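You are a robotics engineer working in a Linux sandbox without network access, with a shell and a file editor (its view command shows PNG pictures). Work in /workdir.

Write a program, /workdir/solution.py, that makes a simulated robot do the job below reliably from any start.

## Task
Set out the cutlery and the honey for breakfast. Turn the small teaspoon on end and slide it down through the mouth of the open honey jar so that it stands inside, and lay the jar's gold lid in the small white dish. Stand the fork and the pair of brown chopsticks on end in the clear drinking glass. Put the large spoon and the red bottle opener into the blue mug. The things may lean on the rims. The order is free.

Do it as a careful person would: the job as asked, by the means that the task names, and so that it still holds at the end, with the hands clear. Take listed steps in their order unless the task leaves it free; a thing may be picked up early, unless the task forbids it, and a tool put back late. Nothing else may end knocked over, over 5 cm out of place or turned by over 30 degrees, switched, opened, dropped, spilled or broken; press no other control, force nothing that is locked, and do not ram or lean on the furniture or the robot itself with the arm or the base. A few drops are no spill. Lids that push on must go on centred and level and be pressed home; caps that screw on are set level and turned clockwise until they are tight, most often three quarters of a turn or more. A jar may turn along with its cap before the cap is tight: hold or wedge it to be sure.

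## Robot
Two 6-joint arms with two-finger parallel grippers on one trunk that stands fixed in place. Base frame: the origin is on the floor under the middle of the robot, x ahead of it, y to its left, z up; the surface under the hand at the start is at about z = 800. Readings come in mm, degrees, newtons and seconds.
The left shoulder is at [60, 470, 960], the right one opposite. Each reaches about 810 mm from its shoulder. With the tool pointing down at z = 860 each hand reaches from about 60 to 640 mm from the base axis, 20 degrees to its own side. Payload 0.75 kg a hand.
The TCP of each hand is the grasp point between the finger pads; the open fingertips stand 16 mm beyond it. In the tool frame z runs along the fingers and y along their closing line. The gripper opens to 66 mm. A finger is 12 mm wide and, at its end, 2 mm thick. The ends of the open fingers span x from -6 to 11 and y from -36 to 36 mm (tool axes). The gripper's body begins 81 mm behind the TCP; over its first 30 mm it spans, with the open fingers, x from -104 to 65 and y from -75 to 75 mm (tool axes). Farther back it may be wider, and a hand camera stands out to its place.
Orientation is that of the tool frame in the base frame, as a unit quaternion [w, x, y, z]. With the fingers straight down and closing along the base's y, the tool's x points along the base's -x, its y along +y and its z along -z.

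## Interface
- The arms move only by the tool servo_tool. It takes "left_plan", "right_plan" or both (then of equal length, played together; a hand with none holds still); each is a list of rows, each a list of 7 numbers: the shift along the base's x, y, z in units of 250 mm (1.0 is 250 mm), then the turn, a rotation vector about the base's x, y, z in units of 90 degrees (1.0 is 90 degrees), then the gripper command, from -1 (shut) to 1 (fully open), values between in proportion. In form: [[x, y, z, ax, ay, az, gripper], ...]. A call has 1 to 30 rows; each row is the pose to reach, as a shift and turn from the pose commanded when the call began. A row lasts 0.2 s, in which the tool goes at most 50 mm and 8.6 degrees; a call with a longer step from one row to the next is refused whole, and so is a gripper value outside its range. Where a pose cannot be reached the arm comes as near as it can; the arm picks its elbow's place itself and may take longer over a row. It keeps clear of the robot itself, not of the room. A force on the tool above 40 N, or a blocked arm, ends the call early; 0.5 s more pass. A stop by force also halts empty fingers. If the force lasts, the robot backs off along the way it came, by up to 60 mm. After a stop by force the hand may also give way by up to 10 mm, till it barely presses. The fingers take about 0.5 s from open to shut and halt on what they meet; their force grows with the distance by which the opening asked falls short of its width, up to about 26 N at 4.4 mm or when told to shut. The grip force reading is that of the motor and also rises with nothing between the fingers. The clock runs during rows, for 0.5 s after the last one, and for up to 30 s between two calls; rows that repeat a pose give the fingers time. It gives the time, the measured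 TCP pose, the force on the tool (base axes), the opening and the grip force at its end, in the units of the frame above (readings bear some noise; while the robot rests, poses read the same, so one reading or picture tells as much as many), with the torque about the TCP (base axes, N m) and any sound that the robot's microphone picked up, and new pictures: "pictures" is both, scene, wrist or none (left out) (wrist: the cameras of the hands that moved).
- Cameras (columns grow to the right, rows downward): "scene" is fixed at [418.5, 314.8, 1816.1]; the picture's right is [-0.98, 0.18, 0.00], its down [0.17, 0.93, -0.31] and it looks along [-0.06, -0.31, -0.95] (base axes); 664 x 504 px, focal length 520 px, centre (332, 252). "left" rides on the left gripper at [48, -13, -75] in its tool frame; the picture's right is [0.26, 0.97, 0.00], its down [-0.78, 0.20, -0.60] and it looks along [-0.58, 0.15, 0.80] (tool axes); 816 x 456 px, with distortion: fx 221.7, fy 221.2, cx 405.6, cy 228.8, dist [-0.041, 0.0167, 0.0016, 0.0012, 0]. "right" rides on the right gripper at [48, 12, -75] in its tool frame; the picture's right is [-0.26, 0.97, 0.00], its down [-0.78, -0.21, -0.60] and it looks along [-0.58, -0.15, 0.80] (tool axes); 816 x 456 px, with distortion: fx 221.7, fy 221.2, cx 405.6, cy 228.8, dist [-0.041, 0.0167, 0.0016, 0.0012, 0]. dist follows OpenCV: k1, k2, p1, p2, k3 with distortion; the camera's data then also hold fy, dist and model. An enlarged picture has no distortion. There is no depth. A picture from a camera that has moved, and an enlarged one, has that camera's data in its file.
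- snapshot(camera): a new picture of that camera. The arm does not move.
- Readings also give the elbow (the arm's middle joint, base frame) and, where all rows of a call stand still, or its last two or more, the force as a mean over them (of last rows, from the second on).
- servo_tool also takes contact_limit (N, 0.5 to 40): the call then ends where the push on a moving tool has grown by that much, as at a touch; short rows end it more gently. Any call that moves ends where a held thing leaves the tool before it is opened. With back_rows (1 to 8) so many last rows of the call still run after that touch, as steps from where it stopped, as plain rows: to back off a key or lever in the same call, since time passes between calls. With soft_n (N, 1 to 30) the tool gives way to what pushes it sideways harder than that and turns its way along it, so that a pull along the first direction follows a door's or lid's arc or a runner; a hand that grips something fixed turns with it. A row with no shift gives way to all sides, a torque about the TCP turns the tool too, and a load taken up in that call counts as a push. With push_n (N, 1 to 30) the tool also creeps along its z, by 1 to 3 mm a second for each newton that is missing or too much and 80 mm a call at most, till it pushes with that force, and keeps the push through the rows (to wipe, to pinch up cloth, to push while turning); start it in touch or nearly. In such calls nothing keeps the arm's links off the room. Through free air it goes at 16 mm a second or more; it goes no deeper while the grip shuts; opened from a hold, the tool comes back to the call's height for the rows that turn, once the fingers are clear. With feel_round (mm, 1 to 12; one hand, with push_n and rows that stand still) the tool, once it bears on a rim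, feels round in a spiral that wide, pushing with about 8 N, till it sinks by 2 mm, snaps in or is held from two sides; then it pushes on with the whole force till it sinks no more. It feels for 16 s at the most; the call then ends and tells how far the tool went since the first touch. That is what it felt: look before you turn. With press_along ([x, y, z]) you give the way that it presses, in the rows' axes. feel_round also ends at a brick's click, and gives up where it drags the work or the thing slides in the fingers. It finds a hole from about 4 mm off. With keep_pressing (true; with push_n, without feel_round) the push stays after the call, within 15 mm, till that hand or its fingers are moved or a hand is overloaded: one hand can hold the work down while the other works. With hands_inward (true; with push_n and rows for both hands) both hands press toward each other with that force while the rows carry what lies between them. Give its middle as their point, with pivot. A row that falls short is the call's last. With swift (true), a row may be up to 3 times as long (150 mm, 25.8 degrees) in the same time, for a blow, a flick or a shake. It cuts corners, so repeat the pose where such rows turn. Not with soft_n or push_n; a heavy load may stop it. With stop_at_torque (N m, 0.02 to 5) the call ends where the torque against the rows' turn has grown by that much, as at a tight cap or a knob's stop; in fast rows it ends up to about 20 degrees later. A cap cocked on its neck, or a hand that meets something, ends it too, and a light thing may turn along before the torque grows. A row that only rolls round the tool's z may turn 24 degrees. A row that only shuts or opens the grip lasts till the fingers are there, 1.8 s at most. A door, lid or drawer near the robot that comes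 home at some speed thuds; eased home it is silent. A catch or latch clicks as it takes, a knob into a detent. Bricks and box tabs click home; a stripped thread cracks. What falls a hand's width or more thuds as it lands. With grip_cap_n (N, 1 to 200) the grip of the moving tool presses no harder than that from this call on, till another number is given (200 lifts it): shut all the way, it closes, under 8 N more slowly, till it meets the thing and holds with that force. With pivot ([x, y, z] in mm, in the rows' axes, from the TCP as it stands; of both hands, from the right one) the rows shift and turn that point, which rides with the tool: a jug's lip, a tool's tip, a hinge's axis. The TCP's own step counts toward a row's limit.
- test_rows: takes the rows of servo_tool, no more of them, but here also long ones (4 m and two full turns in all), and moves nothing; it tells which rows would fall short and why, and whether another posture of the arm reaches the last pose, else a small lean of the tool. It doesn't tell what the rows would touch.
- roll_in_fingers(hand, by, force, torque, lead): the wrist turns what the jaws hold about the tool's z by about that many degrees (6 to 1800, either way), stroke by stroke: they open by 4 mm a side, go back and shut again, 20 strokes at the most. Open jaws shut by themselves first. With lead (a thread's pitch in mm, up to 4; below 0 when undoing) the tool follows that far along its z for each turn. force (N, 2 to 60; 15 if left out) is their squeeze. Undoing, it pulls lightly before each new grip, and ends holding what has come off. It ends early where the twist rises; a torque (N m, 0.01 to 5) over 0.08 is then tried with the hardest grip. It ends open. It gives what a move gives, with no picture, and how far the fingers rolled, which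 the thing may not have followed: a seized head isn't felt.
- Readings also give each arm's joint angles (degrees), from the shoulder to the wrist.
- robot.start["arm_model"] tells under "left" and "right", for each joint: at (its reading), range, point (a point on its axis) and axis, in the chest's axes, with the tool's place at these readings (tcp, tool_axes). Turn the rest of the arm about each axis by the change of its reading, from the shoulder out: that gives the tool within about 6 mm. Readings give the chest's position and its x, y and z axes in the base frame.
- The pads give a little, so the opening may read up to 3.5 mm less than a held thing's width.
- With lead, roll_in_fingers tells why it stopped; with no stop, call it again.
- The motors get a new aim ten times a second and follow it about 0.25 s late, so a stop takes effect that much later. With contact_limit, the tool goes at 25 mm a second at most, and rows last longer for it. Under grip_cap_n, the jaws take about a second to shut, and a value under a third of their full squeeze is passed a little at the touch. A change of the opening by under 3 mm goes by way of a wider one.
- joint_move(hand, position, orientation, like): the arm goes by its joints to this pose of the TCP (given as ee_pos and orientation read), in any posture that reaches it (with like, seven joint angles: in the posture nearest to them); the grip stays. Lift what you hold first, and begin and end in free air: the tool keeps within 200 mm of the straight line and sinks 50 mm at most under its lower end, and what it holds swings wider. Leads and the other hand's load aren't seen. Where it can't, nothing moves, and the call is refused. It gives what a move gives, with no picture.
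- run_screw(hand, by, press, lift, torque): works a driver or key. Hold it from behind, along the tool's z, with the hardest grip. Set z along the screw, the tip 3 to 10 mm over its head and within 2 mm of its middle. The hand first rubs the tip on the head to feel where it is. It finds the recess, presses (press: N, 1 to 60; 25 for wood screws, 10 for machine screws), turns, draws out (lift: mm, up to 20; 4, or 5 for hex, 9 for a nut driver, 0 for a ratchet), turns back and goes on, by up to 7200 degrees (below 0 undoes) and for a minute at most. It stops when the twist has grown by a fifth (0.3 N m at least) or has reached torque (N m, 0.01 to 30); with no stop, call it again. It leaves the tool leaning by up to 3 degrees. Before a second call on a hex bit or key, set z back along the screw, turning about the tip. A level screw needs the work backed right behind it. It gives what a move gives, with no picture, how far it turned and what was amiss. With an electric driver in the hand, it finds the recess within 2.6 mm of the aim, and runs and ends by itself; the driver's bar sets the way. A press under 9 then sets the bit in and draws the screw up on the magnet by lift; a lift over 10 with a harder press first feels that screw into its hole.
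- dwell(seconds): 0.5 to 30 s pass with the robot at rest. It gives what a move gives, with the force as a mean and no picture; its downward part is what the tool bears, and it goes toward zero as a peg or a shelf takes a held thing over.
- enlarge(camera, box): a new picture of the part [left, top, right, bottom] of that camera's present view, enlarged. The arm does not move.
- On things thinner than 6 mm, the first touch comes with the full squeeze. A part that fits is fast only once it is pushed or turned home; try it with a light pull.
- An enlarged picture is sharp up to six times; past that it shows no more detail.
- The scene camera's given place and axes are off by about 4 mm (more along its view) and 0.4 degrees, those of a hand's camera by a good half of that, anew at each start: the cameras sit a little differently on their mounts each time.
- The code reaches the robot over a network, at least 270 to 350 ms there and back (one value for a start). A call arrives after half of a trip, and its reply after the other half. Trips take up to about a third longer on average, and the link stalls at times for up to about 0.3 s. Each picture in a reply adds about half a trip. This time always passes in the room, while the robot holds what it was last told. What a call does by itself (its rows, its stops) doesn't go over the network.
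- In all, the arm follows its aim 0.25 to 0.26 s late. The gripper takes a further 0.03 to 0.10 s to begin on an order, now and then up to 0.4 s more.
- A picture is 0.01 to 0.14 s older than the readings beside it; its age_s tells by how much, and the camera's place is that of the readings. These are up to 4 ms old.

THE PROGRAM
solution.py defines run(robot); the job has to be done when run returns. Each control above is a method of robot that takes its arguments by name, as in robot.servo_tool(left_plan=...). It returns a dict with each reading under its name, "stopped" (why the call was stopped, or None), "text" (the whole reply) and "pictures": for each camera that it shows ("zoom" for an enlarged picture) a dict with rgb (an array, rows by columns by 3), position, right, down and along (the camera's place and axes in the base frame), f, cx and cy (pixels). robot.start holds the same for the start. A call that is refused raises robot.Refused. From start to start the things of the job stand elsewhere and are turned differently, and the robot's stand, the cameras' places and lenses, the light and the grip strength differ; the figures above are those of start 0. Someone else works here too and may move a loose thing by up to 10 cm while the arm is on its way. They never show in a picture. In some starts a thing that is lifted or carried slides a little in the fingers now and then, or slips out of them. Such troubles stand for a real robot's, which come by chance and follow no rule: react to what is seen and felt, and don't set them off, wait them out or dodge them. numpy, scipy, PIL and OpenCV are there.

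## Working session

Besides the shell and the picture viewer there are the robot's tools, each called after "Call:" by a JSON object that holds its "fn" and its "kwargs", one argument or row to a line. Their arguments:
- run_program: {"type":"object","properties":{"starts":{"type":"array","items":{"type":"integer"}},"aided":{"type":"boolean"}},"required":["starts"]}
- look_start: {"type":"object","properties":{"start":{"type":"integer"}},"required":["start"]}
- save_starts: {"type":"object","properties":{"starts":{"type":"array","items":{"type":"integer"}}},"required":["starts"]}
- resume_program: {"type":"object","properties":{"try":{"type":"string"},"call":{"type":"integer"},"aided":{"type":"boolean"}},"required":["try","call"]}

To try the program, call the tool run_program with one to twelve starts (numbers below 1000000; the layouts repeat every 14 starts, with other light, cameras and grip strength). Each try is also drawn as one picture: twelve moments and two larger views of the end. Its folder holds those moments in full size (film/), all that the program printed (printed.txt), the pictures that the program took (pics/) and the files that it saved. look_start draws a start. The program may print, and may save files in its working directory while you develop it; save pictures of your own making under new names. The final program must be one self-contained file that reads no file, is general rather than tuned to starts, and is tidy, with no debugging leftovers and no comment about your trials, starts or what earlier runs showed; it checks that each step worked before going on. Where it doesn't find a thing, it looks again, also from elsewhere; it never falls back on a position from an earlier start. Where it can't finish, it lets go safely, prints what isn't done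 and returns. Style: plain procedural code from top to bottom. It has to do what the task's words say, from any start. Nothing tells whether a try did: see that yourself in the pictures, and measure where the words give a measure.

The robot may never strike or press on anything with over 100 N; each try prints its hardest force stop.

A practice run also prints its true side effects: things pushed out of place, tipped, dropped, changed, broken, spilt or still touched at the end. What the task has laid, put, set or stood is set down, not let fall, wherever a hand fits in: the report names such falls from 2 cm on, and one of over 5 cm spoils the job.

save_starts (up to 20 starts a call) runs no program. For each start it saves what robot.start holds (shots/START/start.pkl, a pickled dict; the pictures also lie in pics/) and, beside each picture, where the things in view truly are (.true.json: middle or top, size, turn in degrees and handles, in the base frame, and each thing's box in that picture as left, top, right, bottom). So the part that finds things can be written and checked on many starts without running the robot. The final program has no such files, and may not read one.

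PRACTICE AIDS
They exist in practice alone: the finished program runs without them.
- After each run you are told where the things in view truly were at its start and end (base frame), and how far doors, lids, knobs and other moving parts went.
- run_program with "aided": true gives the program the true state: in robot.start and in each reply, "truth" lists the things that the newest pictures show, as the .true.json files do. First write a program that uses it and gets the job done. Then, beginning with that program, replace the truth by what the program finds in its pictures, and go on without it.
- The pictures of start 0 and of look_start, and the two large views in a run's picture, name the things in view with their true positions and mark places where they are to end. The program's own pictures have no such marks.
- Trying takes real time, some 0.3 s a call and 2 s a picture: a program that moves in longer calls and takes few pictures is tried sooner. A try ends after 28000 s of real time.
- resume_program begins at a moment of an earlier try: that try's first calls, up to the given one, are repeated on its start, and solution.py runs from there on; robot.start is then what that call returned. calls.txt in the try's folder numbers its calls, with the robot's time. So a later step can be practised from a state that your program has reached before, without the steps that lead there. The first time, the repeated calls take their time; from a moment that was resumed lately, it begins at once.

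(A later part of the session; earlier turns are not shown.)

Call:
{"fn": "run_program", "kwargs": {
  "starts": [14,15,17,24],
  "aided": true
}}

```text
start 14: the program ran to its end; ended at 753 s after 361 calls; force stops 0; side effects: none; picture: runs/009_start14/film.png
truly, at the start (base frame, mm): teaspoon middle [496.0, -40.0, 807.0], turned 116.0 degrees; honey jar top [593.0, -22.0, 804.0], turned 171.0 degrees; fork middle [430.0, 220.0, 811.0], turned -90.0 degrees; tumbler top [517.0, 105.0, 812.0], turned -27.0 degrees; chopsticks middle [386.0, 163.0, 804.0], turned 95.0 degrees; bottle opener middle [317.0, -101.0, 812.0], turned 93.0 degrees; mug top [544.0, -166.0, 807.0], turned -94.0 degrees; spoon middle [401.0, -208.0, 809.0], turned 93.0 degrees; lid middle [360.0, 350.0, 807.0], turned -90.0 degrees; dip dish middle [501.0, 299.0, 815.0], turned 94.0 degrees; tumbler middle [517.0, 105.0, 846.0], turned -27.0 degrees; mug middle [543.0, -184.0, 847.0], turned -94.0 degrees; honey jar middle [593.0, -22.0, 848.0], turned 171.0 degrees
truly, at the end (base frame, mm): teaspoon middle [605.0, -23.0, 870.0], turned 176.0 degrees; honey jar top [593.0, -22.0, 804.0], turned 171.0 degrees; fork middle [548.0, 104.0, 890.0], turned 177.0 degrees; tumbler top [517.0, 105.0, 812.0], turned -27.0 degrees; chopsticks middle [503.0, 61.0, 908.0], turned 72.0 degrees; bottle opener middle [548.0, -158.0, 871.0], turned -178.0 degrees; mug top [544.0, -166.0, 807.0], turned -94.0 degrees; spoon middle [564.0, -187.0, 881.0], turned -46.0 degrees; lid middle [500.0, 299.0, 818.0], turned -86.0 degrees; dip dish middle [501.0, 299.0, 815.0], turned 94.0 degrees
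truly, parts that move: kitchen scale tare button slides from 0 (shut) to 2 (open) mm: -0 at the start, -0 to -0 on the way, -0 at the end; front dust tab turns from 0 (shut) to 150 (open) degrees: -0 at the start, -0 to -0 on the way, -0 at the end; carton flap turns from 0 (shut) to 170 (open) degrees: 0 at the start, 0 to 0 on the way, 0 at the end
Not done: large spoon into the mug.
Not done: chopsticks into the glass.

start 15: the program ran to its end; ended at 916 s after 438 calls; force stops 2, the hardest at 52 N; side effects: none; picture: runs/009_start15/film.png
truly, at the start (base frame, mm): teaspoon middle [289.0, -149.0, 807.0], turned 25.0 degrees; honey jar top [547.0, -120.0, 804.0], turned -168.0 degrees; fork middle [366.0, 91.0, 811.0], turned -91.0 degrees; tumbler top [444.0, 37.0, 812.0], turned 108.0 degrees; chopsticks middle [313.0, 59.0, 804.0], turned 94.0 degrees; bottle opener middle [290.0, -304.0, 812.0], turned 119.0 degrees; mug top [566.0, -241.0, 807.0], turned 23.0 degrees; spoon middle [433.0, -332.0, 809.0], turned -83.0 degrees; lid middle [310.0, 250.0, 807.0], turned -90.0 degrees; dip dish middle [419.0, 322.0, 815.0], turned 36.0 degrees; tumbler middle [444.0, 37.0, 846.0], turned 108.0 degrees; mug middle [582.0, -234.0, 847.0], turned 23.0 degrees; honey jar middle [547.0, -120.0, 848.0], turned -168.0 degrees
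truly, at the end (base frame, mm): teaspoon middle [553.0, -108.0, 871.0], turned -117.0 degrees; honey jar top [547.0, -120.0, 804.0], turned -168.0 degrees; fork middle [475.0, 34.0, 890.0], turned 176.0 degrees; chopsticks middle [420.0, -6.0, 910.0], turned 65.0 degrees; bottle opener middle [571.0, -232.0, 871.0], turned 172.0 degrees; mug top [566.0, -241.0, 807.0], turned 23.0 degrees; spoon middle [572.0, -269.0, 880.0], turned -75.0 degrees; lid middle [419.0, 321.0, 818.0], turned -74.0 degrees; dip dish middle [419.0, 322.0, 815.0], turned 36.0 degrees; mug middle [582.0, -234.0, 847.0], turned 23.0 degrees
truly, parts that move: kitchen scale tare button slides from 0 (shut) to 2 (open) mm: -0 at the start, -0 to -0 on the way, -0 at the end; kettle switch turns from 0 (shut) to 14 (open) degrees: 0 at the start, 0 to 0 on the way, 0 at the end; carton flap turns from 0 (shut) to 170 (open) degrees: 0 at the start, 0 to 0 on the way, 0 at the end; front dust tab turns from 0 (shut) to 150 (open) degrees: -0 at the start, -0 to -0 on the way, -0 at the end
Not done: chopsticks into the glass.

start 17: the simulator could not run this start; take another

start 24: the program ran to its end; ended at 996 s after 434 calls; force stops 1, the hardest at 40 N; side effects: none; picture: runs/009_start24/film.png
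truly, at the start (base frame, mm): teaspoon middle [482.0, -43.0, 807.0], turned -111.0 degrees; honey jar top [577.0, 32.0, 804.0], turned 76.0 degrees; fork middle [450.0, 159.0, 811.0], turned 86.0 degrees; tumbler top [538.0, 141.0, 812.0], turned 23.0 degrees; chopsticks middle [383.0, 159.0, 804.0], turned 104.0 degrees; bottle opener middle [370.0, -154.0, 812.0], turned 87.0 degrees; spoon middle [471.0, -252.0, 809.0], turned -96.0 degrees; lid middle [410.0, 350.0, 807.0], turned -90.0 degrees; dip dish middle [528.0, 455.0, 815.0], turned -34.0 degrees; tumbler middle [538.0, 141.0, 846.0], turned 23.0 degrees; honey jar middle [577.0, 32.0, 848.0], turned 76.0 degrees; mug middle [605.0, -193.0, 847.0], turned 33.0 degrees
truly, at the end (base frame, mm): fork middle [544.0, 110.0, 890.0], turned 100.0 degrees; tumbler top [538.0, 141.0, 812.0], turned 24.0 degrees; chopsticks middle [561.0, 107.0, 905.0], turned 123.0 degrees; bottle opener middle [596.0, -199.0, 870.0], turned 166.0 degrees; mug top [590.0, -202.0, 807.0], turned 35.0 degrees; spoon middle [560.0, -207.0, 881.0], turned 170.0 degrees; lid middle [528.0, 454.0, 818.0], turned -76.0 degrees; dip dish middle [528.0, 455.0, 815.0], turned -34.0 degrees
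truly, parts that move: kitchen scale tare button slides from 0 (shut) to 2 (open) mm: -0 at the start, -0 to -0 on the way, -0 at the end; carton flap turns from 0 (shut) to 170 (open) degrees: 0 at the start, 0 to 0 on the way, 0 at the end; kettle switch turns from 0 (shut) to 14 (open) degrees: 0 at the start, 0 to 0 on the way, 0 at the end; front dust tab turns from 0 (shut) to 150 (open) degrees: -0 at the start, -0 to -0 on the way, -0 at the end; right wide cupboard door turns from 0 (shut) to 108 (open) degrees: 0 at the start, 0 to 0 on the way, 0 at the end
Not done: chopsticks into the glass.
```

```bash
cd /workdir && grep -v '\]     ' runs/009_start14/notes.txt | cut -c1-190
```

```text
[38 t=76 w=172]  calibrated [137, 139, 165, 70, 106, 113, 175, 112, 240, 134, 151, 149] [ 0.8  0.1  0.2 -1.5 -0.2  0.3] [ 1.   0.   0.1 -3.7  1.4  2.9]
[38 t=76 w=198]  survey mug[-5.6 -4.1  0. ] dish[-2.  -3.2  0. ] bott[-4.4 -2.8 -0.5] jar[-4.3 -3.1  0. ] chop[-2.9 -1.9  0.3] larg[-4.8 -3.4  0. ] teas[-3.7 -2.8  0. ]
[38 t=76 w=198]  lid {'tilt': 0, 'roll': 0, 'bank': 0, 'end': 0, 'x': 0, 'hand': 'left'} cost 0.3
[41 t=112 w=237]  aligned 0.33 [ 0.  -0.   0.2]
[43 t=116 w=243]  look 0.48 wide 0.48 at 0 err[-1.  -2.2  0. ]
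[45 t=119 w=249]  look 0.62 wide 0.62 at 0 err[-0.8 -1.9  0. ]
[48 t=125 w=257]  shut 58.3 59.0 [ 0.3  0.6 -0.1]
[50 t=128 w=263]  in hand 0.47 0.51 58.3 [-1.1  0.5  2.5] [ 0.  -1.8 -0. ] err[ 0.  -1.1 -2. ]
[55 t=135 w=284]  in hand 0.50 0.54 58.3 [-0.3 -0.2  1.4] [ 0.7  0.6 -0. ] err[-1.6 -2.  -1.8]
[55 t=135 w=284]  vessel 0.28 [1.9 1.8 0. ] err[-0.1 -1.3  0. ]
[55 t=135 w=284]  way az 44 cost 0.4 room 56
[63 t=145 w=309]  in hand 0.38 0.40 58.3 [-0.2  0.3  1.1] [ 0.5 -1.   0. ] err[-0.5 -2.6 -2.5]
[63 t=145 w=309]  inside [ 0.6  0.4 19.5]
[68 t=152 w=323]  in vessel lid 0.40 err[ 1.2 -0.4 -1. ]
[73 t=163 w=346]  survey mug[-5.7 -4.1  0. ] bott[-4.5 -2.7 -0.5] jar[-4.4 -3.   0. ] chop[-3.  -2.   0.3] larg[-4.8 -3.4  0. ] fork[-2.1 -2.3  0. ] teas[-3.6 -2.9  0. ]
[73 t=163 w=347]  teaspoon no plan {'end': 1, 'x': 81.19999999999999, 'tilt': 6, 'roll': 0, 'bank': -10, 'hand': 'right'} (array([440.6, -45. , 800. ]), np.float64(150.0))
[75 t=175 w=364]  look 0.60 wide 0.60 at 0 err[-5.2 -3.2  0. ]
[77 t=178 w=370]  look 0.72 wide 0.71 at 1 err[-4.8 -3.8  0. ]
[80 t=185 w=379]  shut 4.6 5.3 [1.  0.6 0.2]
[82 t=187 w=386]  in hand 0.70 0.69 4.6 [-0.6  0.4  0.5] [-0.6  0.2 -1.2] err[-5.3 -3.8  0.4]
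[90 t=205 w=428]  survey mug[-5.7 -4.1  0. ] bott[-4.5 -2.6 -0.5] jar[-4.5 -3.1  0. ] chop[-3.  -2.   0.3] larg[-4.8 -3.4  0. ] fork[-2.1 -2.3  0. ] teas[-3.8 -2.1  0. ]
[90 t=205 w=428]  teaspoon {'end': 1, 'x': 27, 'tilt': 6, 'roll': 180, 'bank': 0, 'hand': 'right'} cost 0.9
[93 t=217 w=444]  aligned 0.29 [-0.3 -0.  -0.3]
[95 t=223 w=453]  look 0.51 wide 0.50 at 0 err[-4.2 -2.6  0. ]
[100 t=231 w=464]  look 0.52 wide 0.50 at 3 err[-1.  -3.8  0. ]
[104 t=239 w=476]  shut 8.0 9.0 [ 1.2 -0.3  0.6]
[106 t=241 w=483]  in hand 0.43 0.55 8.0 [-5.7  1.2  1.3] [  0.9 -31.8  -6.6] err[  5.7 -13.4 -25.7]
[111 t=251 w=507]  in hand 0.22 0.22 8.0 [4.5 0.  1.1] [-2.  -0.7 -0.8] err[-2.2 -4.3  1. ]
[111 t=251 w=507]  vessel 0.27 [ 0.3 -0.1  0. ] err[-2.7 -3.7  0. ]
[111 t=251 w=507]  way az 0 cost 0.6 room 22
[123 t=270 w=568]  in hand 0.14 0.16 8.0 [ 0.2 -0.   1.3] [-1.5  0.7 -0.3] err[-1.1 -4.  -1.6]
[123 t=270 w=568]  inside [-3.7 -0.2 10.8]
[123 t=270 w=568]  vessel 0.25 [0.6 0.  0. ] err[-2.4 -3.6  0. ]
[128 t=279 w=598]  in vessel teaspoon 0.17 err[-7.2 -6.3  0.5]
[133 t=291 w=628]  survey mug[-5.7 -4.1  0. ] bott[-4.5 -2.6 -0.5] chop[-3.  -1.9  0.3] larg[-4.8 -3.4  0. ] fork[-2.1 -2.4  0. ]
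[133 t=291 w=628]  bottle opener {'end': 1, 'x': 30, 'tilt': 14, 'roll': 0, 'bank': 0, 'hand': 'right'} cost 0.5
[136 t=304 w=649]  aligned 0.57 [-0.1  0.2 -0.2]
[138 t=309 w=658]  look 0.51 wide 0.45 at 1 err[-5.  -4.2 -0.5]
[140 t=312 w=665]  look 0.42 wide 0.42 at 3 err[-4.7 -2.3 -0.5]
[143 t=319 w=675]  shut 21.8 23.6 [1.3 1.8 1.4]
[145 t=321 w=682]  in hand 0.55 0.56 21.6 [-1.5 -0.8  1.6] [ 0.4 -0.6 -1.3] err[-3.7 -1.6 -1.6]
[150 t=332 w=715]  in hand 0.32 0.33 21.6 [-0.   0.1 -1.7] [ 0.8  2.1 -1.5] err[-2.9 -5.1  0.7]
[150 t=332 w=715]  vessel 0.50 [0.2 0.3 0. ] err[-5.4 -3.9  0. ]
[150 t=332 w=715]  way az 1 cost 1.0 room 16
[158 t=344 w=747]  in hand 0.23 0.23 21.6 [-0.5  0.4  0.4] [ 0.2  0.8 -1.9] err[-2.  -5.1  0.2]
[158 t=344 w=747]  inside [-13.2   6.7   8.8]
[158 t=344 w=748]  vessel 0.41 [0.5 0.3 0. ] err[-5.2 -3.9  0. ]
[163 t=352 w=770]  in vessel bottle opener 0.33 err[ 0.  -5.1 -2.6]
[168 t=366 w=799]  survey mug[-5.7 -4.1  0. ] chop[-3.  -1.9  0.3] larg[-4.8 -3.4  0. ] fork[-2.1 -2.4  0. ]
[168 t=366 w=806]  large spoon {'end': -1, 'x': 114, 'tilt': 22, 'roll': 180, 'bank': 0, 'hand': 'right'} cost 3.6
[171 t=384 w=828]  aligned 0.47 [-0.   0.2 -0.2]
[173 t=389 w=835]  look 0.63 wide 0.61 at 1 err[-5.5 -3.6  0. ]
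[175 t=392 w=841]  look 0.64 wide 0.62 at 1 err[-5.4 -3.8  0. ]
[178 t=398 w=851]  shut 3.3 6.8 [-1.   1.7 -0.4]
[180 t=400 w=858]  in hand 0.67 0.68 3.1 [2.3 0.8 2.2] [ 1.2 -2.2 -2.5] err[-5.3 -8.9 -2.7]
[186 t=412 w=899]  in hand 0.40 0.41 3.1 [0.6 0.1 0.5] [ 1.6  0.4 -1. ] err[-4.9 -3.2 -4.4]
[186 t=412 w=900]  vessel 0.46 [-0.3 -0.4  0. ] err[-5.9 -4.6  0. ]
[186 t=412 w=900]  way az -37 cost 2.6 room 11
[197 t=429 w=946]  in hand 0.32 0.33 3.1 [-4.4 -0.5 -2. ] [ 2.2 -2.3  0.8] err[-3.6 -4.   0.5]
[197 t=429 w=946]  inside [  5.1 -25.2  14.3]
[197 t=429 w=947]  vessel 0.36 [ 0.8 -0.6  0. ] err[-4.9 -4.8  0. ]
[202 t=436 w=966]  in vessel large spoon 0.19 err[-5.4 -1.5  1.1]
[207 t=449 w=989]  survey chop[-3.  -1.9  0.3] fork[-2.1 -2.4  0. ]
[207 t=449 w=989]  fork {'end': 1, 'x': 84, 'tilt': 14, 'roll': 0, 'bank': 0, 'hand': 'left'} cost 0.4
[210 t=456 w=1002]  aligned 0.28 [-0.1  0.   0.6]
[212 t=461 w=1009]  look 0.61 wide 0.59 at 1 err[-1.9 -0.8  0. ]
[214 t=464 w=1015]  look 0.63 wide 0.63 at 0 err[-1.9 -2.   0. ]
[217 t=470 w=1024]  shut 7.0 6.9 [-1.6 -0.9 -0.2]
[219 t=472 w=1031]  in hand 0.68 0.70 7.0 [1.4 1.  2.7] [ 0.6 -2.9  0. ] err[-1.4  0.  -2.3]
[224 t=482 w=1055]  in hand 0.24 0.26 7.0 [-1.6  0.5  1. ] [ 0.7  0.6 -1.9] err[-3.  -3.  -1.3]
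[224 t=482 w=1055]  vessel 0.27 [0.1 0.1 0. ] err[-1.5 -2.1  0. ]
[224 t=482 w=1055]  way az 0 cost 0.4 room 24
[232 t=493 w=1082]  in hand 0.19 0.26 7.0 [26.3  2.1  2.9] [  0.2 -62.6   2.9] err[ 8.4 -5.7 34. ]
[232 t=493 w=1082]  inside [-37.7  -5.8 121.1]
[237 t=500 w=1100]  in hand 0.28 0.28 7.0 [ 3.3 -0.1 -1.7] [-1.6 -7.6  0.6] err[11.1 -4.8 35.7]
[237 t=500 w=1101]  vessel 0.26 [0.1 0.1 0. ] err[-1.6 -2.1  0. ]
[255 t=540 w=1175]  survey chop[-3.  -1.9  0.3] fork[-2.3 -2.4  0. ]
[255 t=540 w=1176]  fork {'end': 1, 'x': 84, 'tilt': 14, 'roll': 0, 'bank': 0, 'hand': 'left'} cost 0.4
[258 t=548 w=1189]  aligned 0.27 [-0.1  0.   0.5]
[260 t=552 w=1196]  look 0.59 wide 0.58 at 2 err[-2.1 -2.3  0. ]
[262 t=555 w=1202]  look 0.63 wide 0.63 at 0 err[-2.4 -1.9  0. ]
[265 t=562 w=1211]  shut 7.1 6.9 [-1.4 -1.1 -0.4]
[267 t=564 w=1219]  in hand 0.68 0.68 7.1 [2.4 1.  1.5] [ 1.3 -4.  -0.2] err[-1.4  0.7 -1.2]
[272 t=573 w=1245]  in hand 0.30 0.30 7.1 [-3.8  0.4  2. ] [ 0.3 -1.   1.1] err[-3.5 -1.9 -4. ]
[272 t=573 w=1245]  vessel 0.26 [0.5 0.6 0. ] err[-1.1 -1.6  0. ]
[272 t=573 w=1245]  way az -0 cost 0.4 room 26
[282 t=588 w=1278]  in hand 0.21 0.21 7.1 [ 0.5 -1.1  1.9] [-0.2  1.   0.6] err[-1.5 -1.2 -4. ]
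[282 t=588 w=1278]  inside [-13.4  -3.2  15. ]
[282 t=588 w=1279]  vessel 0.27 [-1.   0.4  0. ] err[-2.6 -1.8  0. ]
[287 t=596 w=1299]  in vessel fork 0.20 err[-2.2  2.4  0.2]
[292 t=611 w=1326]  survey chop[-3.  -1.9  0.3]
[292 t=611 w=1330]  chopsticks {'end': 1, 'x': 112, 'tilt': 14, 'roll': 180, 'bank': 0, 'hand': 'left'} cost 2.3
[295 t=622 w=1347]  aligned 0.27 [-0.   0.1  0.2]
[297 t=627 w=1355]  look 0.61 wide 0.60 at 1 err[-2.9 -2.6  0.3]
[299 t=630 w=1361]  look 0.67 wide 0.67 at 0 err[-3.  -1.9  0.3]
[303 t=638 w=1374]  shut 11.1 12.8 [-1.8 -0.9 -0.6]
[305 t=640 w=1381]  in hand 0.69 0.67 11.1 [0.7 0.5 1.6] [ 0.1 -1.6 -0.2] err[-2.1 -0.3 -1.5]
[310 t=650 w=1411]  in hand 0.35 0.35 11.1 [-2.  -0.1  0.4] [ 0.5 -0.4  0.5] err[-2.2 -3.8  1.3]
[310 t=650 w=1412]  vessel 0.25 [0. 0. 0.] err[-1.4 -2.2  0. ]
[310 t=650 w=1412]  way az -100 cost 2.1 room 30
[321 t=666 w=1443]  in hand 0.29 0.18 11.1 [-2.   0.2  0.1] [0.1 1.5 0.1] err[-3.5 -4.3  3.2]
[321 t=666 w=1443]  inside [-9.  23.7 18.8]
[321 t=666 w=1444]  vessel 0.20 [-0.5  0.5  0. ] err[-1.9 -1.7  0. ]
[326 t=674 w=1463]  in vessel chopsticks 0.20 err[ 3.3  2.4 -2.4]
[328 t=686 w=1477]  survey
[331 t=686 w=1492]  strays {'teaspoon': 0.34, 'large spoon': 0.38, 'fork': 0.32, 'chopsticks': 0.44}
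[331 t=686 w=1492]  large spoon no plan None False
[334 t=686 w=1514]  survey mug[-5.6 -3.9  0. ] chop[ 198.9   51.4 -103.7] larg[144.5 472.3 -72. ]
[334 t=686 w=1514]  large spoon no plan None False
[337 t=686 w=1529]  survey mug[-5.6 -3.9  0. ] chop[ 198.9   51.3 -103.7] larg[144.4 472.2 -72. ]
[337 t=686 w=1529]  chopsticks no plan None False
[340 t=686 w=1546]  survey mug[-5.6 -3.9  0. ] chop[ 198.9   51.3 -103.7] larg[144.4 472.3 -72. ]
[340 t=686 w=1546]  chopsticks no plan None False
[343 t=686 w=1561]  survey mug[-5.6 -3.9  0. ] chop[ 198.9   51.3 -103.7] larg[144.4 472.3 -72. ]
[343 t=686 w=1562]  large spoon no plan None False
[346 t=686 w=1577]  survey mug[-5.6 -3.9  0. ] chop[ 198.9   51.3 -103.7] larg[144.4 472.3 -72. ]
[346 t=686 w=1578]  large spoon no plan None False
[349 t=686 w=1591]  survey mug[-5.6 -3.9  0. ] chop[ 198.9   51.3 -103.7] larg[144.4 472.4 -72. ]
[349 t=686 w=1592]  large spoon no plan None False
[352 t=686 w=1608]  survey mug[-5.6 -3.9  0. ] chop[ 198.8   51.2 -103.7] larg[144.4 472.3 -72. ]
[352 t=686 w=1608]  chopsticks no plan None False
[355 t=686 w=1625]  survey mug[-5.6 -3.9  0. ] chop[ 198.9   51.3 -103.7] larg[144.5 472.3 -72. ]
[355 t=686 w=1625]  chopsticks no plan None False
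[358 t=686 w=1641]  survey mug[-5.6 -3.9  0. ] chop[ 198.9   51.3 -103.7] larg[144.4 472.4 -72. ]
[358 t=686 w=1642]  chopsticks no plan None False
[361 t=686 w=1657]  survey mug[-5.6 -3.9  0. ] chop[ 199.    51.3 -103.7] larg[144.4 472.2 -72. ]
[361 t=686 w=1657]  spent {'joint_move': array([2. , 5.5]), 'enlarges': array([ 90. , 215.5]), 'servo_tool': array([ 184. , 1003.1]), 'snapshotl': array([26. , 54.3]), 'snapshotr': array([23
```

View /workdir/runs/009_start14/film.png

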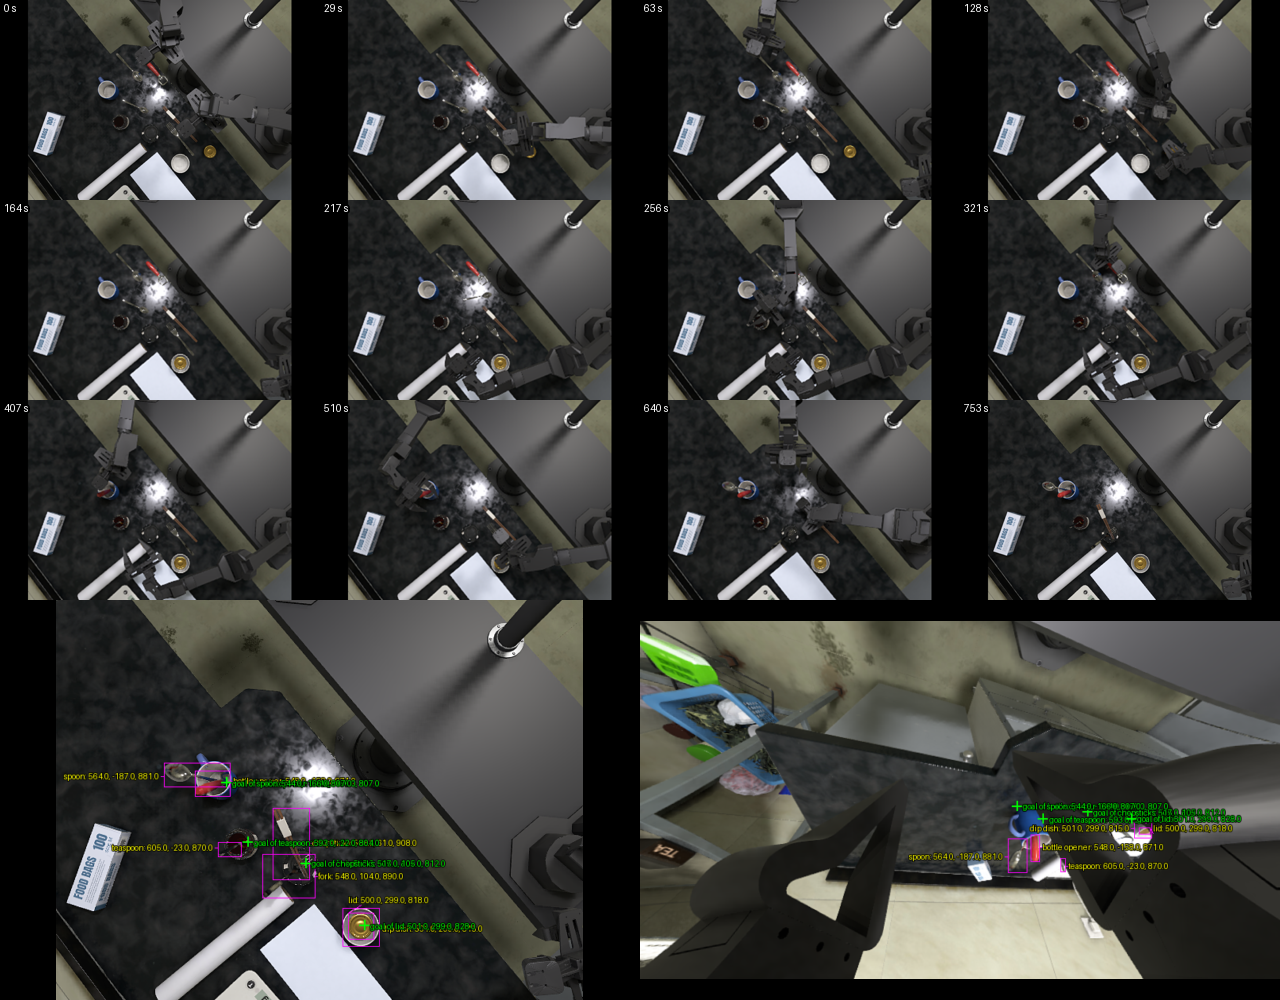

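```bash
cd /workdir && ls -l --time-style=full-iso runs/009_*/notes.txt runs/009_*/film.png | cut -c30-; for s in 14 15 24; do tail -1 runs/009_start$s/notes.txt; done; grep -v '\]     ' runs/009_start15/notes.txt | grep -v 'aligned\| survey\| look \| vessel 0' | cut -c1-150 | head -110
```

```text
998 1970-01-01 00:00:00.000000000 +0000 runs/009_start14/film.png
122 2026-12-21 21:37:48.382295322 +0000 runs/009_start14/notes.txt
030 1970-01-01 00:00:00.000000000 +0000 runs/009_start15/film.png
258 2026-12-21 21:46:50.378314002 +0000 runs/009_start15/notes.txt
269 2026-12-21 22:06:25.722354509 +0000 runs/009_start17/notes.txt
097 1970-01-01 00:00:00.000000000 +0000 runs/009_start24/film.png
424 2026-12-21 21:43:34.950307267 +0000 runs/009_start24/notes.txt
[361 t=686 w=1657]  spent {'joint_move': array([2. , 5.5]), 'enlarges': array([ 90. , 215.5]), 'servo_tool': array([ 184. , 1003.1]), 'snapshotl': array([26. , 54.3]), 'snapshotr': array([23. , 51.2]), 'enlarger': array([20. , 41.9]), 'enlargel': array([16. , 35.2])} cpu 204
[438 t=888 w=2199]  spent {'joint_move': array([2. , 5.9]), 'enlarges': array([ 91., 199.]), 'servo_tool': array([ 239. , 1515.5]), 'snapshotl': array([21. , 44.1]), 'snapshotr': array([37. , 86.7]), 'enlarger': array([19. , 39.1]), 'enlargel': array([29., 81.])} cpu 189
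[434 t=994 w=2004]  spent {'joint_move': array([2. , 5.8]), 'enlarges': array([ 87. , 148.8]), 'servo_tool': array([ 244. , 1349.2]), 'snapshotl': array([29. , 62.4]), 'snapshotr': array([25. , 54.5]), 'enlarger': array([24. , 55.4]), 'enlargel': array([23. , 55.2])} cpu 233
[38 t=75 w=182]  calibrated [206, 225, 169, 98, 90, 169, 164, 186, 211, 161, 144, 121] [ 0.7 -0.   0.3 -2.2 -0.1 -5.3] [ 0.2  0.4 -0.6 -0.2  0.8 -0.2]
[39 t=101 w=222]  lid {'tilt': 0, 'roll': 0, 'bank': 0, 'end': 0, 'x': 0, 'hand': 'left'} cost 0.2
[51 t=139 w=271]  shut 58.4 59.0 [-1.2  0.9 -1. ]
[53 t=141 w=277]  in hand 0.52 0.52 58.4 [0.1 0.3 1.4] [-0.  -1.3 -0. ] err[ 0.1  2.8 -2.1]
[58 t=148 w=298]  in hand 0.54 0.54 58.4 [-0.1  0.3  1.3] [ 0.4 -0.1 -0. ] err[-0.3  2.2 -1.4]
[58 t=148 w=298]  way az 143 cost 0.3 room 55
[66 t=158 w=323]  in hand 0.39 0.40 58.4 [0.2 0.1 0.4] [ 0.  -0.9 -0. ] err[-0.1  2.3 -1.6]
[66 t=158 w=323]  inside [ 0.5 -0.4 21.4]
[71 t=164 w=337]  in vessel lid 0.43 err[-0.1  1.9 -2.6]
[77 t=177 w=365]  teaspoon {'end': 1, 'x': 27, 'tilt': 6, 'roll': 180, 'bank': 0, 'hand': 'right'} cost 2.6
[88 t=206 w=410]  stopped servo_tool stopped in row 1 (right hand): the force on the tool passed its limit at 40 N (the readings are from after the st
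[88 t=207 w=410]  shut 14.4 9.0 [ 2.6 -3.  -1.6]
[95 t=222 w=436]  teaspoon {'end': 1, 'x': 27, 'tilt': 6, 'roll': 180, 'bank': 0, 'hand': 'right'} cost 2.6
[107 t=252 w=476]  shut 7.1 9.0 [ 3.6 -3.4 -1.8]
[109 t=254 w=483]  in hand 0.45 0.56 7.1 [-2.9  0.   3.7] [  1.3 -21.4  -3.2] err[ -5.6   1.7 -19.6]
[115 t=268 w=515]  in hand 0.24 0.24 7.1 [-4.3  0.9  0.3] [-0.7 -0.6  0.7] err[-0.9  0.5  2.4]
[115 t=268 w=516]  way az 50 cost 2.6 room 11
[124 t=282 w=560]  in hand 0.10 0.19 6.9 [-3.1  0.4  3.1] [ 0.  76.9  1.4] err[-18.2 -19.5  39. ]
[124 t=282 w=560]  inside [-48.6 -63.4 102.9]
[129 t=290 w=593]  in hand 0.07 0.27 6.9 [46.  -0.5  3.6] [-1.2  7.2  1.7] err[-21.4 -23.9  -2.6]
[144 t=330 w=694]  teaspoon {'end': 1, 'x': 27, 'tilt': 6, 'roll': 180, 'bank': 0, 'hand': 'right'} cost 2.6
[155 t=360 w=747]  shut 7.1 9.0 [ 1.7 -1.4 -1.4]
[157 t=362 w=756]  in hand 0.48 0.53 7.1 [-1.8  0.1  4.2] [  0.5 -18.1  -3.7] err[ -3.8   2.  -18.1]
[163 t=376 w=796]  in hand 0.22 0.22 7.1 [-0.5  0.4  2. ] [-1.6  2.1  1.6] err[-2.2  0.9 -1.4]
[163 t=376 w=797]  way az 50 cost 2.7 room 14
[174 t=393 w=843]  in hand 0.10 0.22 7.1 [-0.8  0.8  7.9] [-2.1 77.5  1.8] err[-21.  -19.9  35.6]
[174 t=393 w=843]  inside [-50.6 -63.8 103.2]
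[179 t=400 w=870]  in hand 0.08 0.28 7.0 [28.8 -2.4 -7.1] [  1.6 -63.1  -2.7] err[-10.5 -14.9 -19.6]
[184 t=406 w=890]  in hand 0.22 0.33 7.0 [-24.9   1.5  -1.2] [ -1.2 -14.6  -0.3] err[-0.4  0.6  0.7]
[188 t=411 w=907]  in hand 0.25 0.26 7.0 [-3.2  1.6 -0.9] [-1.3 -1.6  1.6] err[-2.   2.7  3.9]
[188 t=411 w=908]  way az 50 cost 3.2 room 8
[196 t=424 w=950]  in hand 0.09 0.16 7.0 [-2.7 -0.8  1.9] [-1.1 75.4  0.3] err[-19.6 -18.4  36.8]
[196 t=424 w=950]  inside [-49.7 -64.4  96.4]
[201 t=431 w=980]  in hand 0.11 0.28 7.0 [45.2  1.3 -0.7] [ 0.6  9.8 -0.3] err[-26.2 -24.9  -2.6]
[215 t=468 w=1060]  bottle opener {'end': 1, 'x': 30, 'tilt': 14, 'roll': 0, 'bank': 0, 'hand': 'right'} cost 0.5
[225 t=491 w=1097]  shut 21.6 23.6 [ 1.1 -0.1  0.3]
[227 t=493 w=1104]  in hand 0.49 0.52 21.5 [-3.8 -1.   1.4] [-0.4 -3.9 -3.2] err[-0.2  0.9  2.3]
[232 t=502 w=1128]  in hand 0.35 0.34 21.5 [ 0.1 -0.9 -0.4] [ 4.   2.2 -1.2] err[1.  2.4 1.6]
[232 t=502 w=1128]  way az -12 cost 0.8 room 19
[240 t=513 w=1153]  in hand 0.14 0.17 21.5 [-2.   0.5  0.6] [ 0.3 -1.6 -1.2] err[-0.3  0.5  0.3]
[240 t=513 w=1153]  inside [-17.8  -8.8  10.6]
[245 t=521 w=1170]  in vessel bottle opener 0.34 err[ 1.1  2.2 -0.8]
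[250 t=533 w=1197]  large spoon {'end': -1, 'x': 114, 'tilt': 22, 'roll': 180, 'bank': 0, 'hand': 'right'} cost 3.8
[261 t=564 w=1247]  shut 3.2 6.8 [ 2.7  0.6 -0.7]
[263 t=566 w=1254]  in hand 0.55 0.54 3.2 [4.9 1.3 2.5] [ 1.  -4.8 -0.7] err[ 0.9  7.7 -1.7]
[268 t=576 w=1283]  in hand 0.32 0.33 3.2 [-1.2  0.4  1.7] [ 1.8 -2.1  0.2] err[ 0.2  0.1 -2.2]
[268 t=576 w=1283]  way az -62 cost 2.9 room 10
[280 t=594 w=1334]  in hand 0.29 0.31 3.2 [-4.  -0.8  4.8] [ 0.8 -4.2  0.6] err[ 2.7 -8.  -2.9]
[280 t=594 w=1334]  inside [  0.4 -31.3   9.7]
[285 t=603 w=1354]  in vessel large spoon 0.25 err[-1.3  3.6 -0.2]
[290 t=618 w=1384]  fork {'end': 1, 'x': 84, 'tilt': 14, 'roll': 0, 'bank': 0, 'hand': 'left'} cost 0.3
[300 t=641 w=1424]  shut 6.9 6.9 [ 0.2 -1.   0.1]
[302 t=643 w=1431]  in hand 0.60 0.67 6.9 [0.8 1.3 1.6] [ 0.  -6.3  1. ] err[ 0.4  3.5 -0.6]
[307 t=654 w=1459]  in hand 0.28 0.28 6.9 [-0.5 -1.1  2.2] [-0.4  0.6 -0. ] err[ 0.2  2.1 -1.4]
[307 t=654 w=1460]  way az 0 cost 0.3 room 24
[316 t=668 w=1492]  in hand 0.27 0.27 6.9 [-0.3  0.6 -0.3] [-0.3 -0.6 -0.5] err[ 0.5  1.6 -1.9]
[316 t=668 w=1492]  inside [-19.5   3.5  17.3]
[321 t=676 w=1512]  in vessel fork 0.22 err[-0.2  1.4 -0.3]
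[326 t=689 w=1548]  chopsticks {'end': 1, 'x': 112, 'tilt': 6, 'roll': 0, 'bank': 0, 'hand': 'left'} cost 2.7
[336 t=718 w=1598]  shut 11.1 12.8 [0.5 0.9 0. ]
[338 t=720 w=1605]  in hand 0.71 0.71 11.1 [ 0.7 -0.4 -0.3] [0.2 1.1 0.6] err[-0.3  3.   0.2]
[343 t=730 w=1636]  in hand 0.33 0.33 11.1 [ 1.6 -0.2 -0. ] [0.2 1.1 0.2] err[ 0.1  1.4 -0.8]
[343 t=730 w=1637]  way az -113 cost 2.1 room 23
[354 t=747 w=1677]  in hand 0.24 0.24 11.1 [-0.2 -0.1  0.9] [ 0.7 -0.4 -0.3] err[-0.6  1.  -1.4]
[354 t=747 w=1677]  inside [-3.6 23.8 17.6]
[359 t=755 w=1696]  in vessel chopsticks 0.21 err[-0.1  1.5  1.5]
[364 t=767 w=1719]  teaspoon {'end': 1, 'x': 27, 'tilt': 6, 'roll': 180, 'bank': 0, 'hand': 'right'} cost 2.6
[375 t=791 w=1768]  stopped servo_tool stopped in row 1 (right hand): the force on the tool passed its limit at 52 N (the readings are from after the 
[375 t=793 w=1768]  shut 16.3 9.0 [ 3.2 -4.3 -1.5]
[382 t=807 w=1798]  teaspoon {'end': 1, 'x': 27, 'tilt': 6, 'roll': 180, 'bank': 0, 'hand': 'right'} cost 2.6
[396 t=838 w=1855]  shut 7.4 9.0 [ 0.7  0.9 -1.6]
[398 t=840 w=1864]  in hand 0.48 0.53 7.3 [ 7.  -0.1  3. ] [  0.4 -29.5  -4.3] err[  2.3   5.5 -23.4]
[404 t=853 w=1906]  in hand 0.29 0.30 7.3 [-3.4  1.2  2.4] [-0.6  0.6  1.6] err[-2.1  2.8  0.7]
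[404 t=853 w=1907]  way az 50 cost 3.7 room 8
[413 t=867 w=2001]  in hand 0.15 0.18 7.3 [-0.3  0.2  0.4] [-1.5  1.7 -1.2] err[-1.   0.8  0.9]
[413 t=867 w=2001]  inside [-1.6 -4.5  8.9]
[418 t=875 w=2057]  in vessel teaspoon 0.19 err[-3.3 -3.5  0.7]
[423 t=888 w=2131]  strays {'large spoon': 0.36, 'fork': 0.3, 'chopsticks': 0.44, 'teaspoon': 0.29}
[423 t=888 w=2132]  chopsticks no plan None False
[426 t=888 w=2154]  chopsticks no plan None False
[429 t=888 w=2166]  chopsticks no plan None False
[432 t=888 w=2177]  chopsticks no plan None False
[435 t=888 w=2189]  chopsticks no plan None False
[438 t=888 w=2199]  spent {'joint_move': array([2. , 5.9]), 'enlarges': array([ 91., 199.]), 'servo_tool': array([ 239. , 1515.5]), 'snapshotl': array
```

```bash
cd /workdir && sed -n '/^\[77 /,/^\[109 /p' runs/009_start15/notes.txt | grep 'down\|shut\|stopped\|look' | cut -c1-260; sed -n '/^\[364 /,/^\[398 /p' runs/009_start15/notes.txt | grep 'down\|shut' | cut -c1-160; echo; ls runs/009_start17; tail -4 runs/009_start17/notes.txt | cut -c1-300; cat runs/009_start17/printed.txt | tail; ls -la runs/009_start1[45]/log.pkl; dmesg 2>/dev/null | tail -5; free -m
```

```text
[82 t=197 w=394]  look 0.35 wide 0.35 at 0 err[0.5 1.1 0. ]
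[84 t=200 w=401]  look 0.41 wide 0.40 at 1 err[0.8 1.1 0. ]
[86 t=204 w=406]      down -2 [-0.4 -0.1 -1.7] 10.3
[87 t=206 w=408]      down -5 [-0.2  0.  -1.8] 19.6
[88 t=206 w=410]  stopped servo_tool stopped in row 1 (right hand): the force on the tool passed its limit at 40 N (the readings are from after the stop); the commanded pose is now the measured one
[88 t=207 w=410]  shut 14.4 9.0 [ 2.6 -3.  -1.6]
[100 t=240 w=461]  look 0.36 wide 0.36 at 0 err[1.4 0.8 0. ]
[103 t=244 w=467]  look 0.46 wide 0.43 at 1 err[1.7 0.4 0. ]
[105 t=249 w=472]      down -2 [ 0.1  0.7 -1.4] 9.2
[106 t=250 w=473]      down -5 [ 0.2  0.7 -1.5] 16.3
[107 t=252 w=476]  shut 7.1 9.0 [ 3.6 -3.4 -1.8]
[373 t=790 w=1762]      down -2 [-0.6  0.9 -1.7] 12.5
[374 t=791 w=1765]      down -5 [-0.4  0.9 -1.7] 21.7
[375 t=793 w=1768]  shut 16.3 9.0 [ 3.2 -4.3 -1.5]
[394 t=834 w=1848]      down -2 [-0.2 -1.  -1.5] 6.7
[395 t=836 w=1850]      down -5 [-0.2 -0.6 -1.7] 18.4
[396 t=838 w=1855]  shut 7.4 9.0 [ 0.7  0.9 -1.6]

notes.txt
pics
printed.txt
solution.py
[648 t=1578 w=3338]      fork [(0.37, 0.29)]
[656 t=1578 w=3367]      again glass 0.08
[656 t=1578 w=3371]      glass [(0.11, 0.1), (0.06, 0.1), (0.07, 0.09), (0.12, 0.09)]
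[656 t=1578 w=3375]      glass [(0.11, 0.13), (0.09, 0.13), (0.11, 0.11), (0.08, 0.11)]
-rw-r--r-- 1 agent agent 189891414 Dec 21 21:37 runs/009_start14/log.pkl
-rw-r--r-- 1 agent agent 214703486 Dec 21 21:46 runs/009_start15/log.pkl
               total        used        free      shared  buff/cache   available
Mem:            3987         346        3660          13         208        3640
Swap:              0           0           0
```

```bash
cd /workdir && grep -v '\]     ' runs/009_start24/notes.txt | grep -v 'aligned\| survey\| look \| vessel 0' | cut -c1-150 | head -100
```

```text
[38 t=79 w=178]  calibrated [110, 119, 170, 117, 98, 106, 97, 150, 205, 180, 144, 110] [-0.1 -0.   0.   1.3  0.4 -0.3] [ 0.9 -0.1  0.3 -3.5  0.9 -0.3]
[38 t=79 w=200]  lid {'tilt': 0, 'roll': 0, 'bank': 0, 'end': 0, 'x': 0, 'hand': 'left'} cost 0.3
[48 t=128 w=259]  shut 58.3 59.0 [-0.9  0.  -1. ]
[50 t=131 w=266]  in hand 0.51 0.58 58.3 [-0.6  0.3  0.4] [ 0.3 -0.5  0. ] err[-1.2 -2.4 -0.4]
[55 t=138 w=288]  in hand 0.53 0.54 58.3 [-0.3  0.2  1.3] [0.  0.7 0. ] err[-0.9 -3.1 -0.8]
[55 t=138 w=288]  way az 4 cost 0.4 room 55
[64 t=151 w=316]  in hand 0.40 0.38 58.3 [-0.9  0.3  0.3] [ 0.2  1.4 -0. ] err[-0.3 -3.  -1. ]
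[64 t=151 w=316]  inside [ 1.3  0.3 23. ]
[69 t=158 w=331]  in vessel lid 0.41 err[-1.  -3.  -1.4]
[74 t=168 w=357]  teaspoon no plan {'end': 1, 'x': 81.19999999999999, 'tilt': -3, 'roll': 0, 'bank': 0, 'hand': 'right'} (array([440.,  20., 800.]), n
[81 t=194 w=391]  shut 0.0 5.3 [-0.6  1.5  0.9]
[87 t=204 w=422]  teaspoon no plan {'end': 1, 'x': 81.19999999999999, 'tilt': -12, 'roll': 0, 'bank': 0, 'hand': 'right'} (array([405. ,  10.6, 800. ]
[97 t=235 w=462]  shut 4.1 5.3 [0.3 0.9 1.6]
[99 t=237 w=469]  in hand 0.59 0.58 4.1 [ 0.7 -0.7  0.4] [-0.3 -2.2  0.1] err[-4.7 -2.3 -0.4]
[107 t=256 w=508]  teaspoon {'end': 1, 'x': 27, 'tilt': 14, 'roll': 0, 'bank': 0, 'hand': 'left'} cost 0.8
[118 t=286 w=553]  shut 7.2 9.0 [-2.3 -1.8 -0.6]
[120 t=289 w=561]  in hand 0.00 0.00 7.2 [-0.  0. -0.] [-0.  0. -0.] err[-4.1 -2.8 -1.2]
[128 t=306 w=602]  bottle opener {'end': 1, 'x': 30, 'tilt': 14, 'roll': 0, 'bank': 0, 'hand': 'right'} cost 0.5
[141 t=340 w=652]  shut 22.0 23.6 [-1.   0.9  0.5]
[143 t=343 w=660]  in hand 0.48 0.56 22.0 [-9.9  2.3  1.2] [  0.1 -23.3  -6. ] err[-12.6  -1.8  16.7]
[148 t=354 w=691]  in hand 0.29 0.29 22.0 [-2.6 -0.1  0.3] [1.1 3.  0.9] err[-2.  -6.1  0.2]
[148 t=354 w=691]  way az -13 cost 1.1 room 20
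[156 t=367 w=722]  in hand 0.22 0.22 22.0 [-0.  -1.1 -1. ] [ 0.5  2.7 -1.8] err[-0.7 -6.2 -0. ]
[156 t=367 w=722]  inside [-8.  11.8 10.8]
[161 t=376 w=741]  in vessel bottle opener 0.34 err[-3.8 -5.1 -1.3]
[166 t=388 w=778]  large spoon {'end': -1, 'x': 114, 'tilt': 14, 'roll': 180, 'bank': 0, 'hand': 'right'} cost 4.4
[177 t=424 w=824]  stopped servo_tool stopped in row 1 (right hand): the force on the tool passed its limit at 40 N (the readings are from after the s
[177 t=425 w=824]  shut 21.7 6.8 [0.  0.9 0. ]
[184 t=440 w=856]  large spoon {'end': -1, 'x': 114, 'tilt': 14, 'roll': 180, 'bank': 0, 'hand': 'right'} cost 4.4
[194 t=470 w=903]  shut 2.6 6.8 [-0.7  0.  -0.4]
[196 t=472 w=911]  in hand 0.54 0.48 2.6 [3.  0.6 2.2] [ 0.3 -4.4  0.2] err[-4.5  0.8 -2.9]
[201 t=483 w=943]  in hand 0.26 0.26 2.6 [-1.4  0.5  1.1] [-1.9 -0.2  1.4] err[-3.  -5.8 -0.7]
[201 t=483 w=943]  way az -13 cost 4.2 room 21
[209 t=496 w=972]  in hand 0.21 0.21 2.6 [ 0.6  0.5 -1.1] [-2.5  1.   0.2] err[-3.4 -3.   0.6]
[209 t=496 w=972]  inside [ -7.4 -18.   11.1]
[214 t=504 w=990]  in vessel large spoon 0.18 err[ 46.3 -24.6  14. ]
[219 t=516 w=1012]  fork {'end': 1, 'x': 66, 'tilt': 22, 'roll': 180, 'bank': -10, 'hand': 'left'} cost 1.9
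[230 t=542 w=1048]  shut 8.0 8.3 [-0.1 -0.8 -2.3]
[232 t=544 w=1054]  in hand 0.65 0.66 7.9 [-0.2 -1.1 -0.7] [-1.6  0.7  0.8] err[-4.2 -5.4  1.3]
[237 t=553 w=1077]  in hand 0.35 0.35 7.9 [1.4 0.5 1.4] [-1.   0.1 -1.7] err[-3.6 -3.2  0.2]
[237 t=553 w=1077]  way az -74 cost 0.2 room 44
[247 t=569 w=1110]  in hand 0.29 0.29 7.9 [-1.4  0.1 -0.3] [-0.9 -0.6 -0.2] err[-3.4 -3.8  1.9]
[247 t=569 w=1110]  inside [ 3.6 15.9 17.2]
[252 t=578 w=1129]  in vessel fork 0.23 err[-2.8 -4.3  2.9]
[257 t=590 w=1152]  chopsticks {'end': 1, 'x': 112, 'tilt': 22, 'roll': 180, 'bank': 0, 'hand': 'left'} cost 2.5
[268 t=617 w=1190]  shut 11.0 12.8 [ 1.1 -1.3 -1.2]
[270 t=619 w=1197]  in hand 0.64 0.52 11.0 [-3.3 -0.  -0.2] [-0.5 -2.3 -0.1] err[-2.3 -4.4 -0.9]
[275 t=628 w=1221]  in hand 0.38 0.38 11.0 [0.8 0.5 1.5] [1.7 0.2 0.2] err[-2.6 -2.7 -2.9]
[275 t=628 w=1221]  way az -62 cost 2.3 room 31
[284 t=642 w=1250]  in hand 0.28 0.27 11.0 [-2.7 -0.1 -1.8] [ 1.2 -0.7  0.6] err[-2.5 -3.4  1.1]
[284 t=642 w=1250]  inside [-20.   10.7  19.2]
[289 t=650 w=1268]  in vessel chopsticks 0.27 err[-3.3 -3.7  1.1]
[294 t=661 w=1297]  teaspoon no plan {'end': 1, 'x': 70.0, 'tilt': 22, 'roll': 0, 'bank': 0, 'hand': 'left'} (array([379.4,  -5. , 800. ]), np.float64
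[304 t=697 w=1348]  shut 4.6 6.1 [1.1 1.5 0.3]
[306 t=699 w=1356]  in hand 0.46 0.64 4.6 [14.7  1.1  2.8] [ -2.  -52.2  10.7] err[-10.   10.1  -7.9]
[317 t=726 w=1412]  teaspoon {'end': 1, 'x': 27, 'tilt': 22, 'roll': 180, 'bank': 0, 'hand': 'right'} cost 2.0
[327 t=751 w=1448]  shut 7.4 9.0 [-2.2  2.4  1. ]
[329 t=754 w=1455]  in hand 0.51 0.54 7.4 [ 3.4 -0.6  3.4] [ 1.6 -3.2  0.3] err[-0.9 -0.9 -4.6]
[335 t=768 w=1489]  in hand 0.25 0.25 7.4 [-0.5  0.3  2. ] [0.  1.7 0.4] err[-3.8 -2.4  1.8]
[335 t=768 w=1489]  way az 75 cost 1.7 room 14
[345 t=784 w=1546]  in hand 0.12 0.12 7.4 [ 0.5 -0.7  0.5] [ 0.1 -0.7  0.4] err[-2.5 -0.6  1.8]
[345 t=784 w=1546]  inside [ 1.2 -3.3  8.4]
[350 t=793 w=1575]  in vessel teaspoon 0.14 err[ -5.  -10.6  -1.3]
[355 t=804 w=1608]  strays {'large spoon': 0.31, 'fork': 0.25, 'chopsticks': 0.41, 'teaspoon': 0.34}
[355 t=804 w=1613]  chopsticks {'end': 1, 'x': 112, 'tilt': 14, 'roll': 0, 'bank': 0, 'hand': 'left'} cost 2.4
[366 t=842 w=1672]  shut 0.0 12.8 [ 0.3  0.2 -3.1]
[373 t=855 w=1700]  chopsticks {'end': 1, 'x': 112, 'tilt': 14, 'roll': 0, 'bank': 0, 'hand': 'left'} cost 2.4
[383 t=880 w=1742]  shut 0.1 12.8 [-0.8 -0.7 -3.8]
[390 t=893 w=1771]  chopsticks {'end': 1, 'x': 112, 'tilt': 14, 'roll': 0, 'bank': 0, 'hand': 'left'} cost 2.4
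[400 t=917 w=1812]  shut 0.1 12.8 [-0.   0.3 -2.7]
[407 t=930 w=1843]  chopsticks {'end': 1, 'x': 112, 'tilt': 14, 'roll': 0, 'bank': 0, 'hand': 'left'} cost 2.4
[417 t=956 w=1885]  shut 0.0 12.8 [ 0.1  1.7 -2.7]
[424 t=968 w=1915]  chopsticks {'end': 1, 'x': 112, 'tilt': 14, 'roll': 0, 'bank': 0, 'hand': 'left'} cost 2.4
[434 t=994 w=2004]  spent {'joint_move': array([2. , 5.8]), 'enlarges': array([ 87. , 148.8]), 'servo_tool': array([ 244. , 1349.2]), 'snapshotl': arr
```

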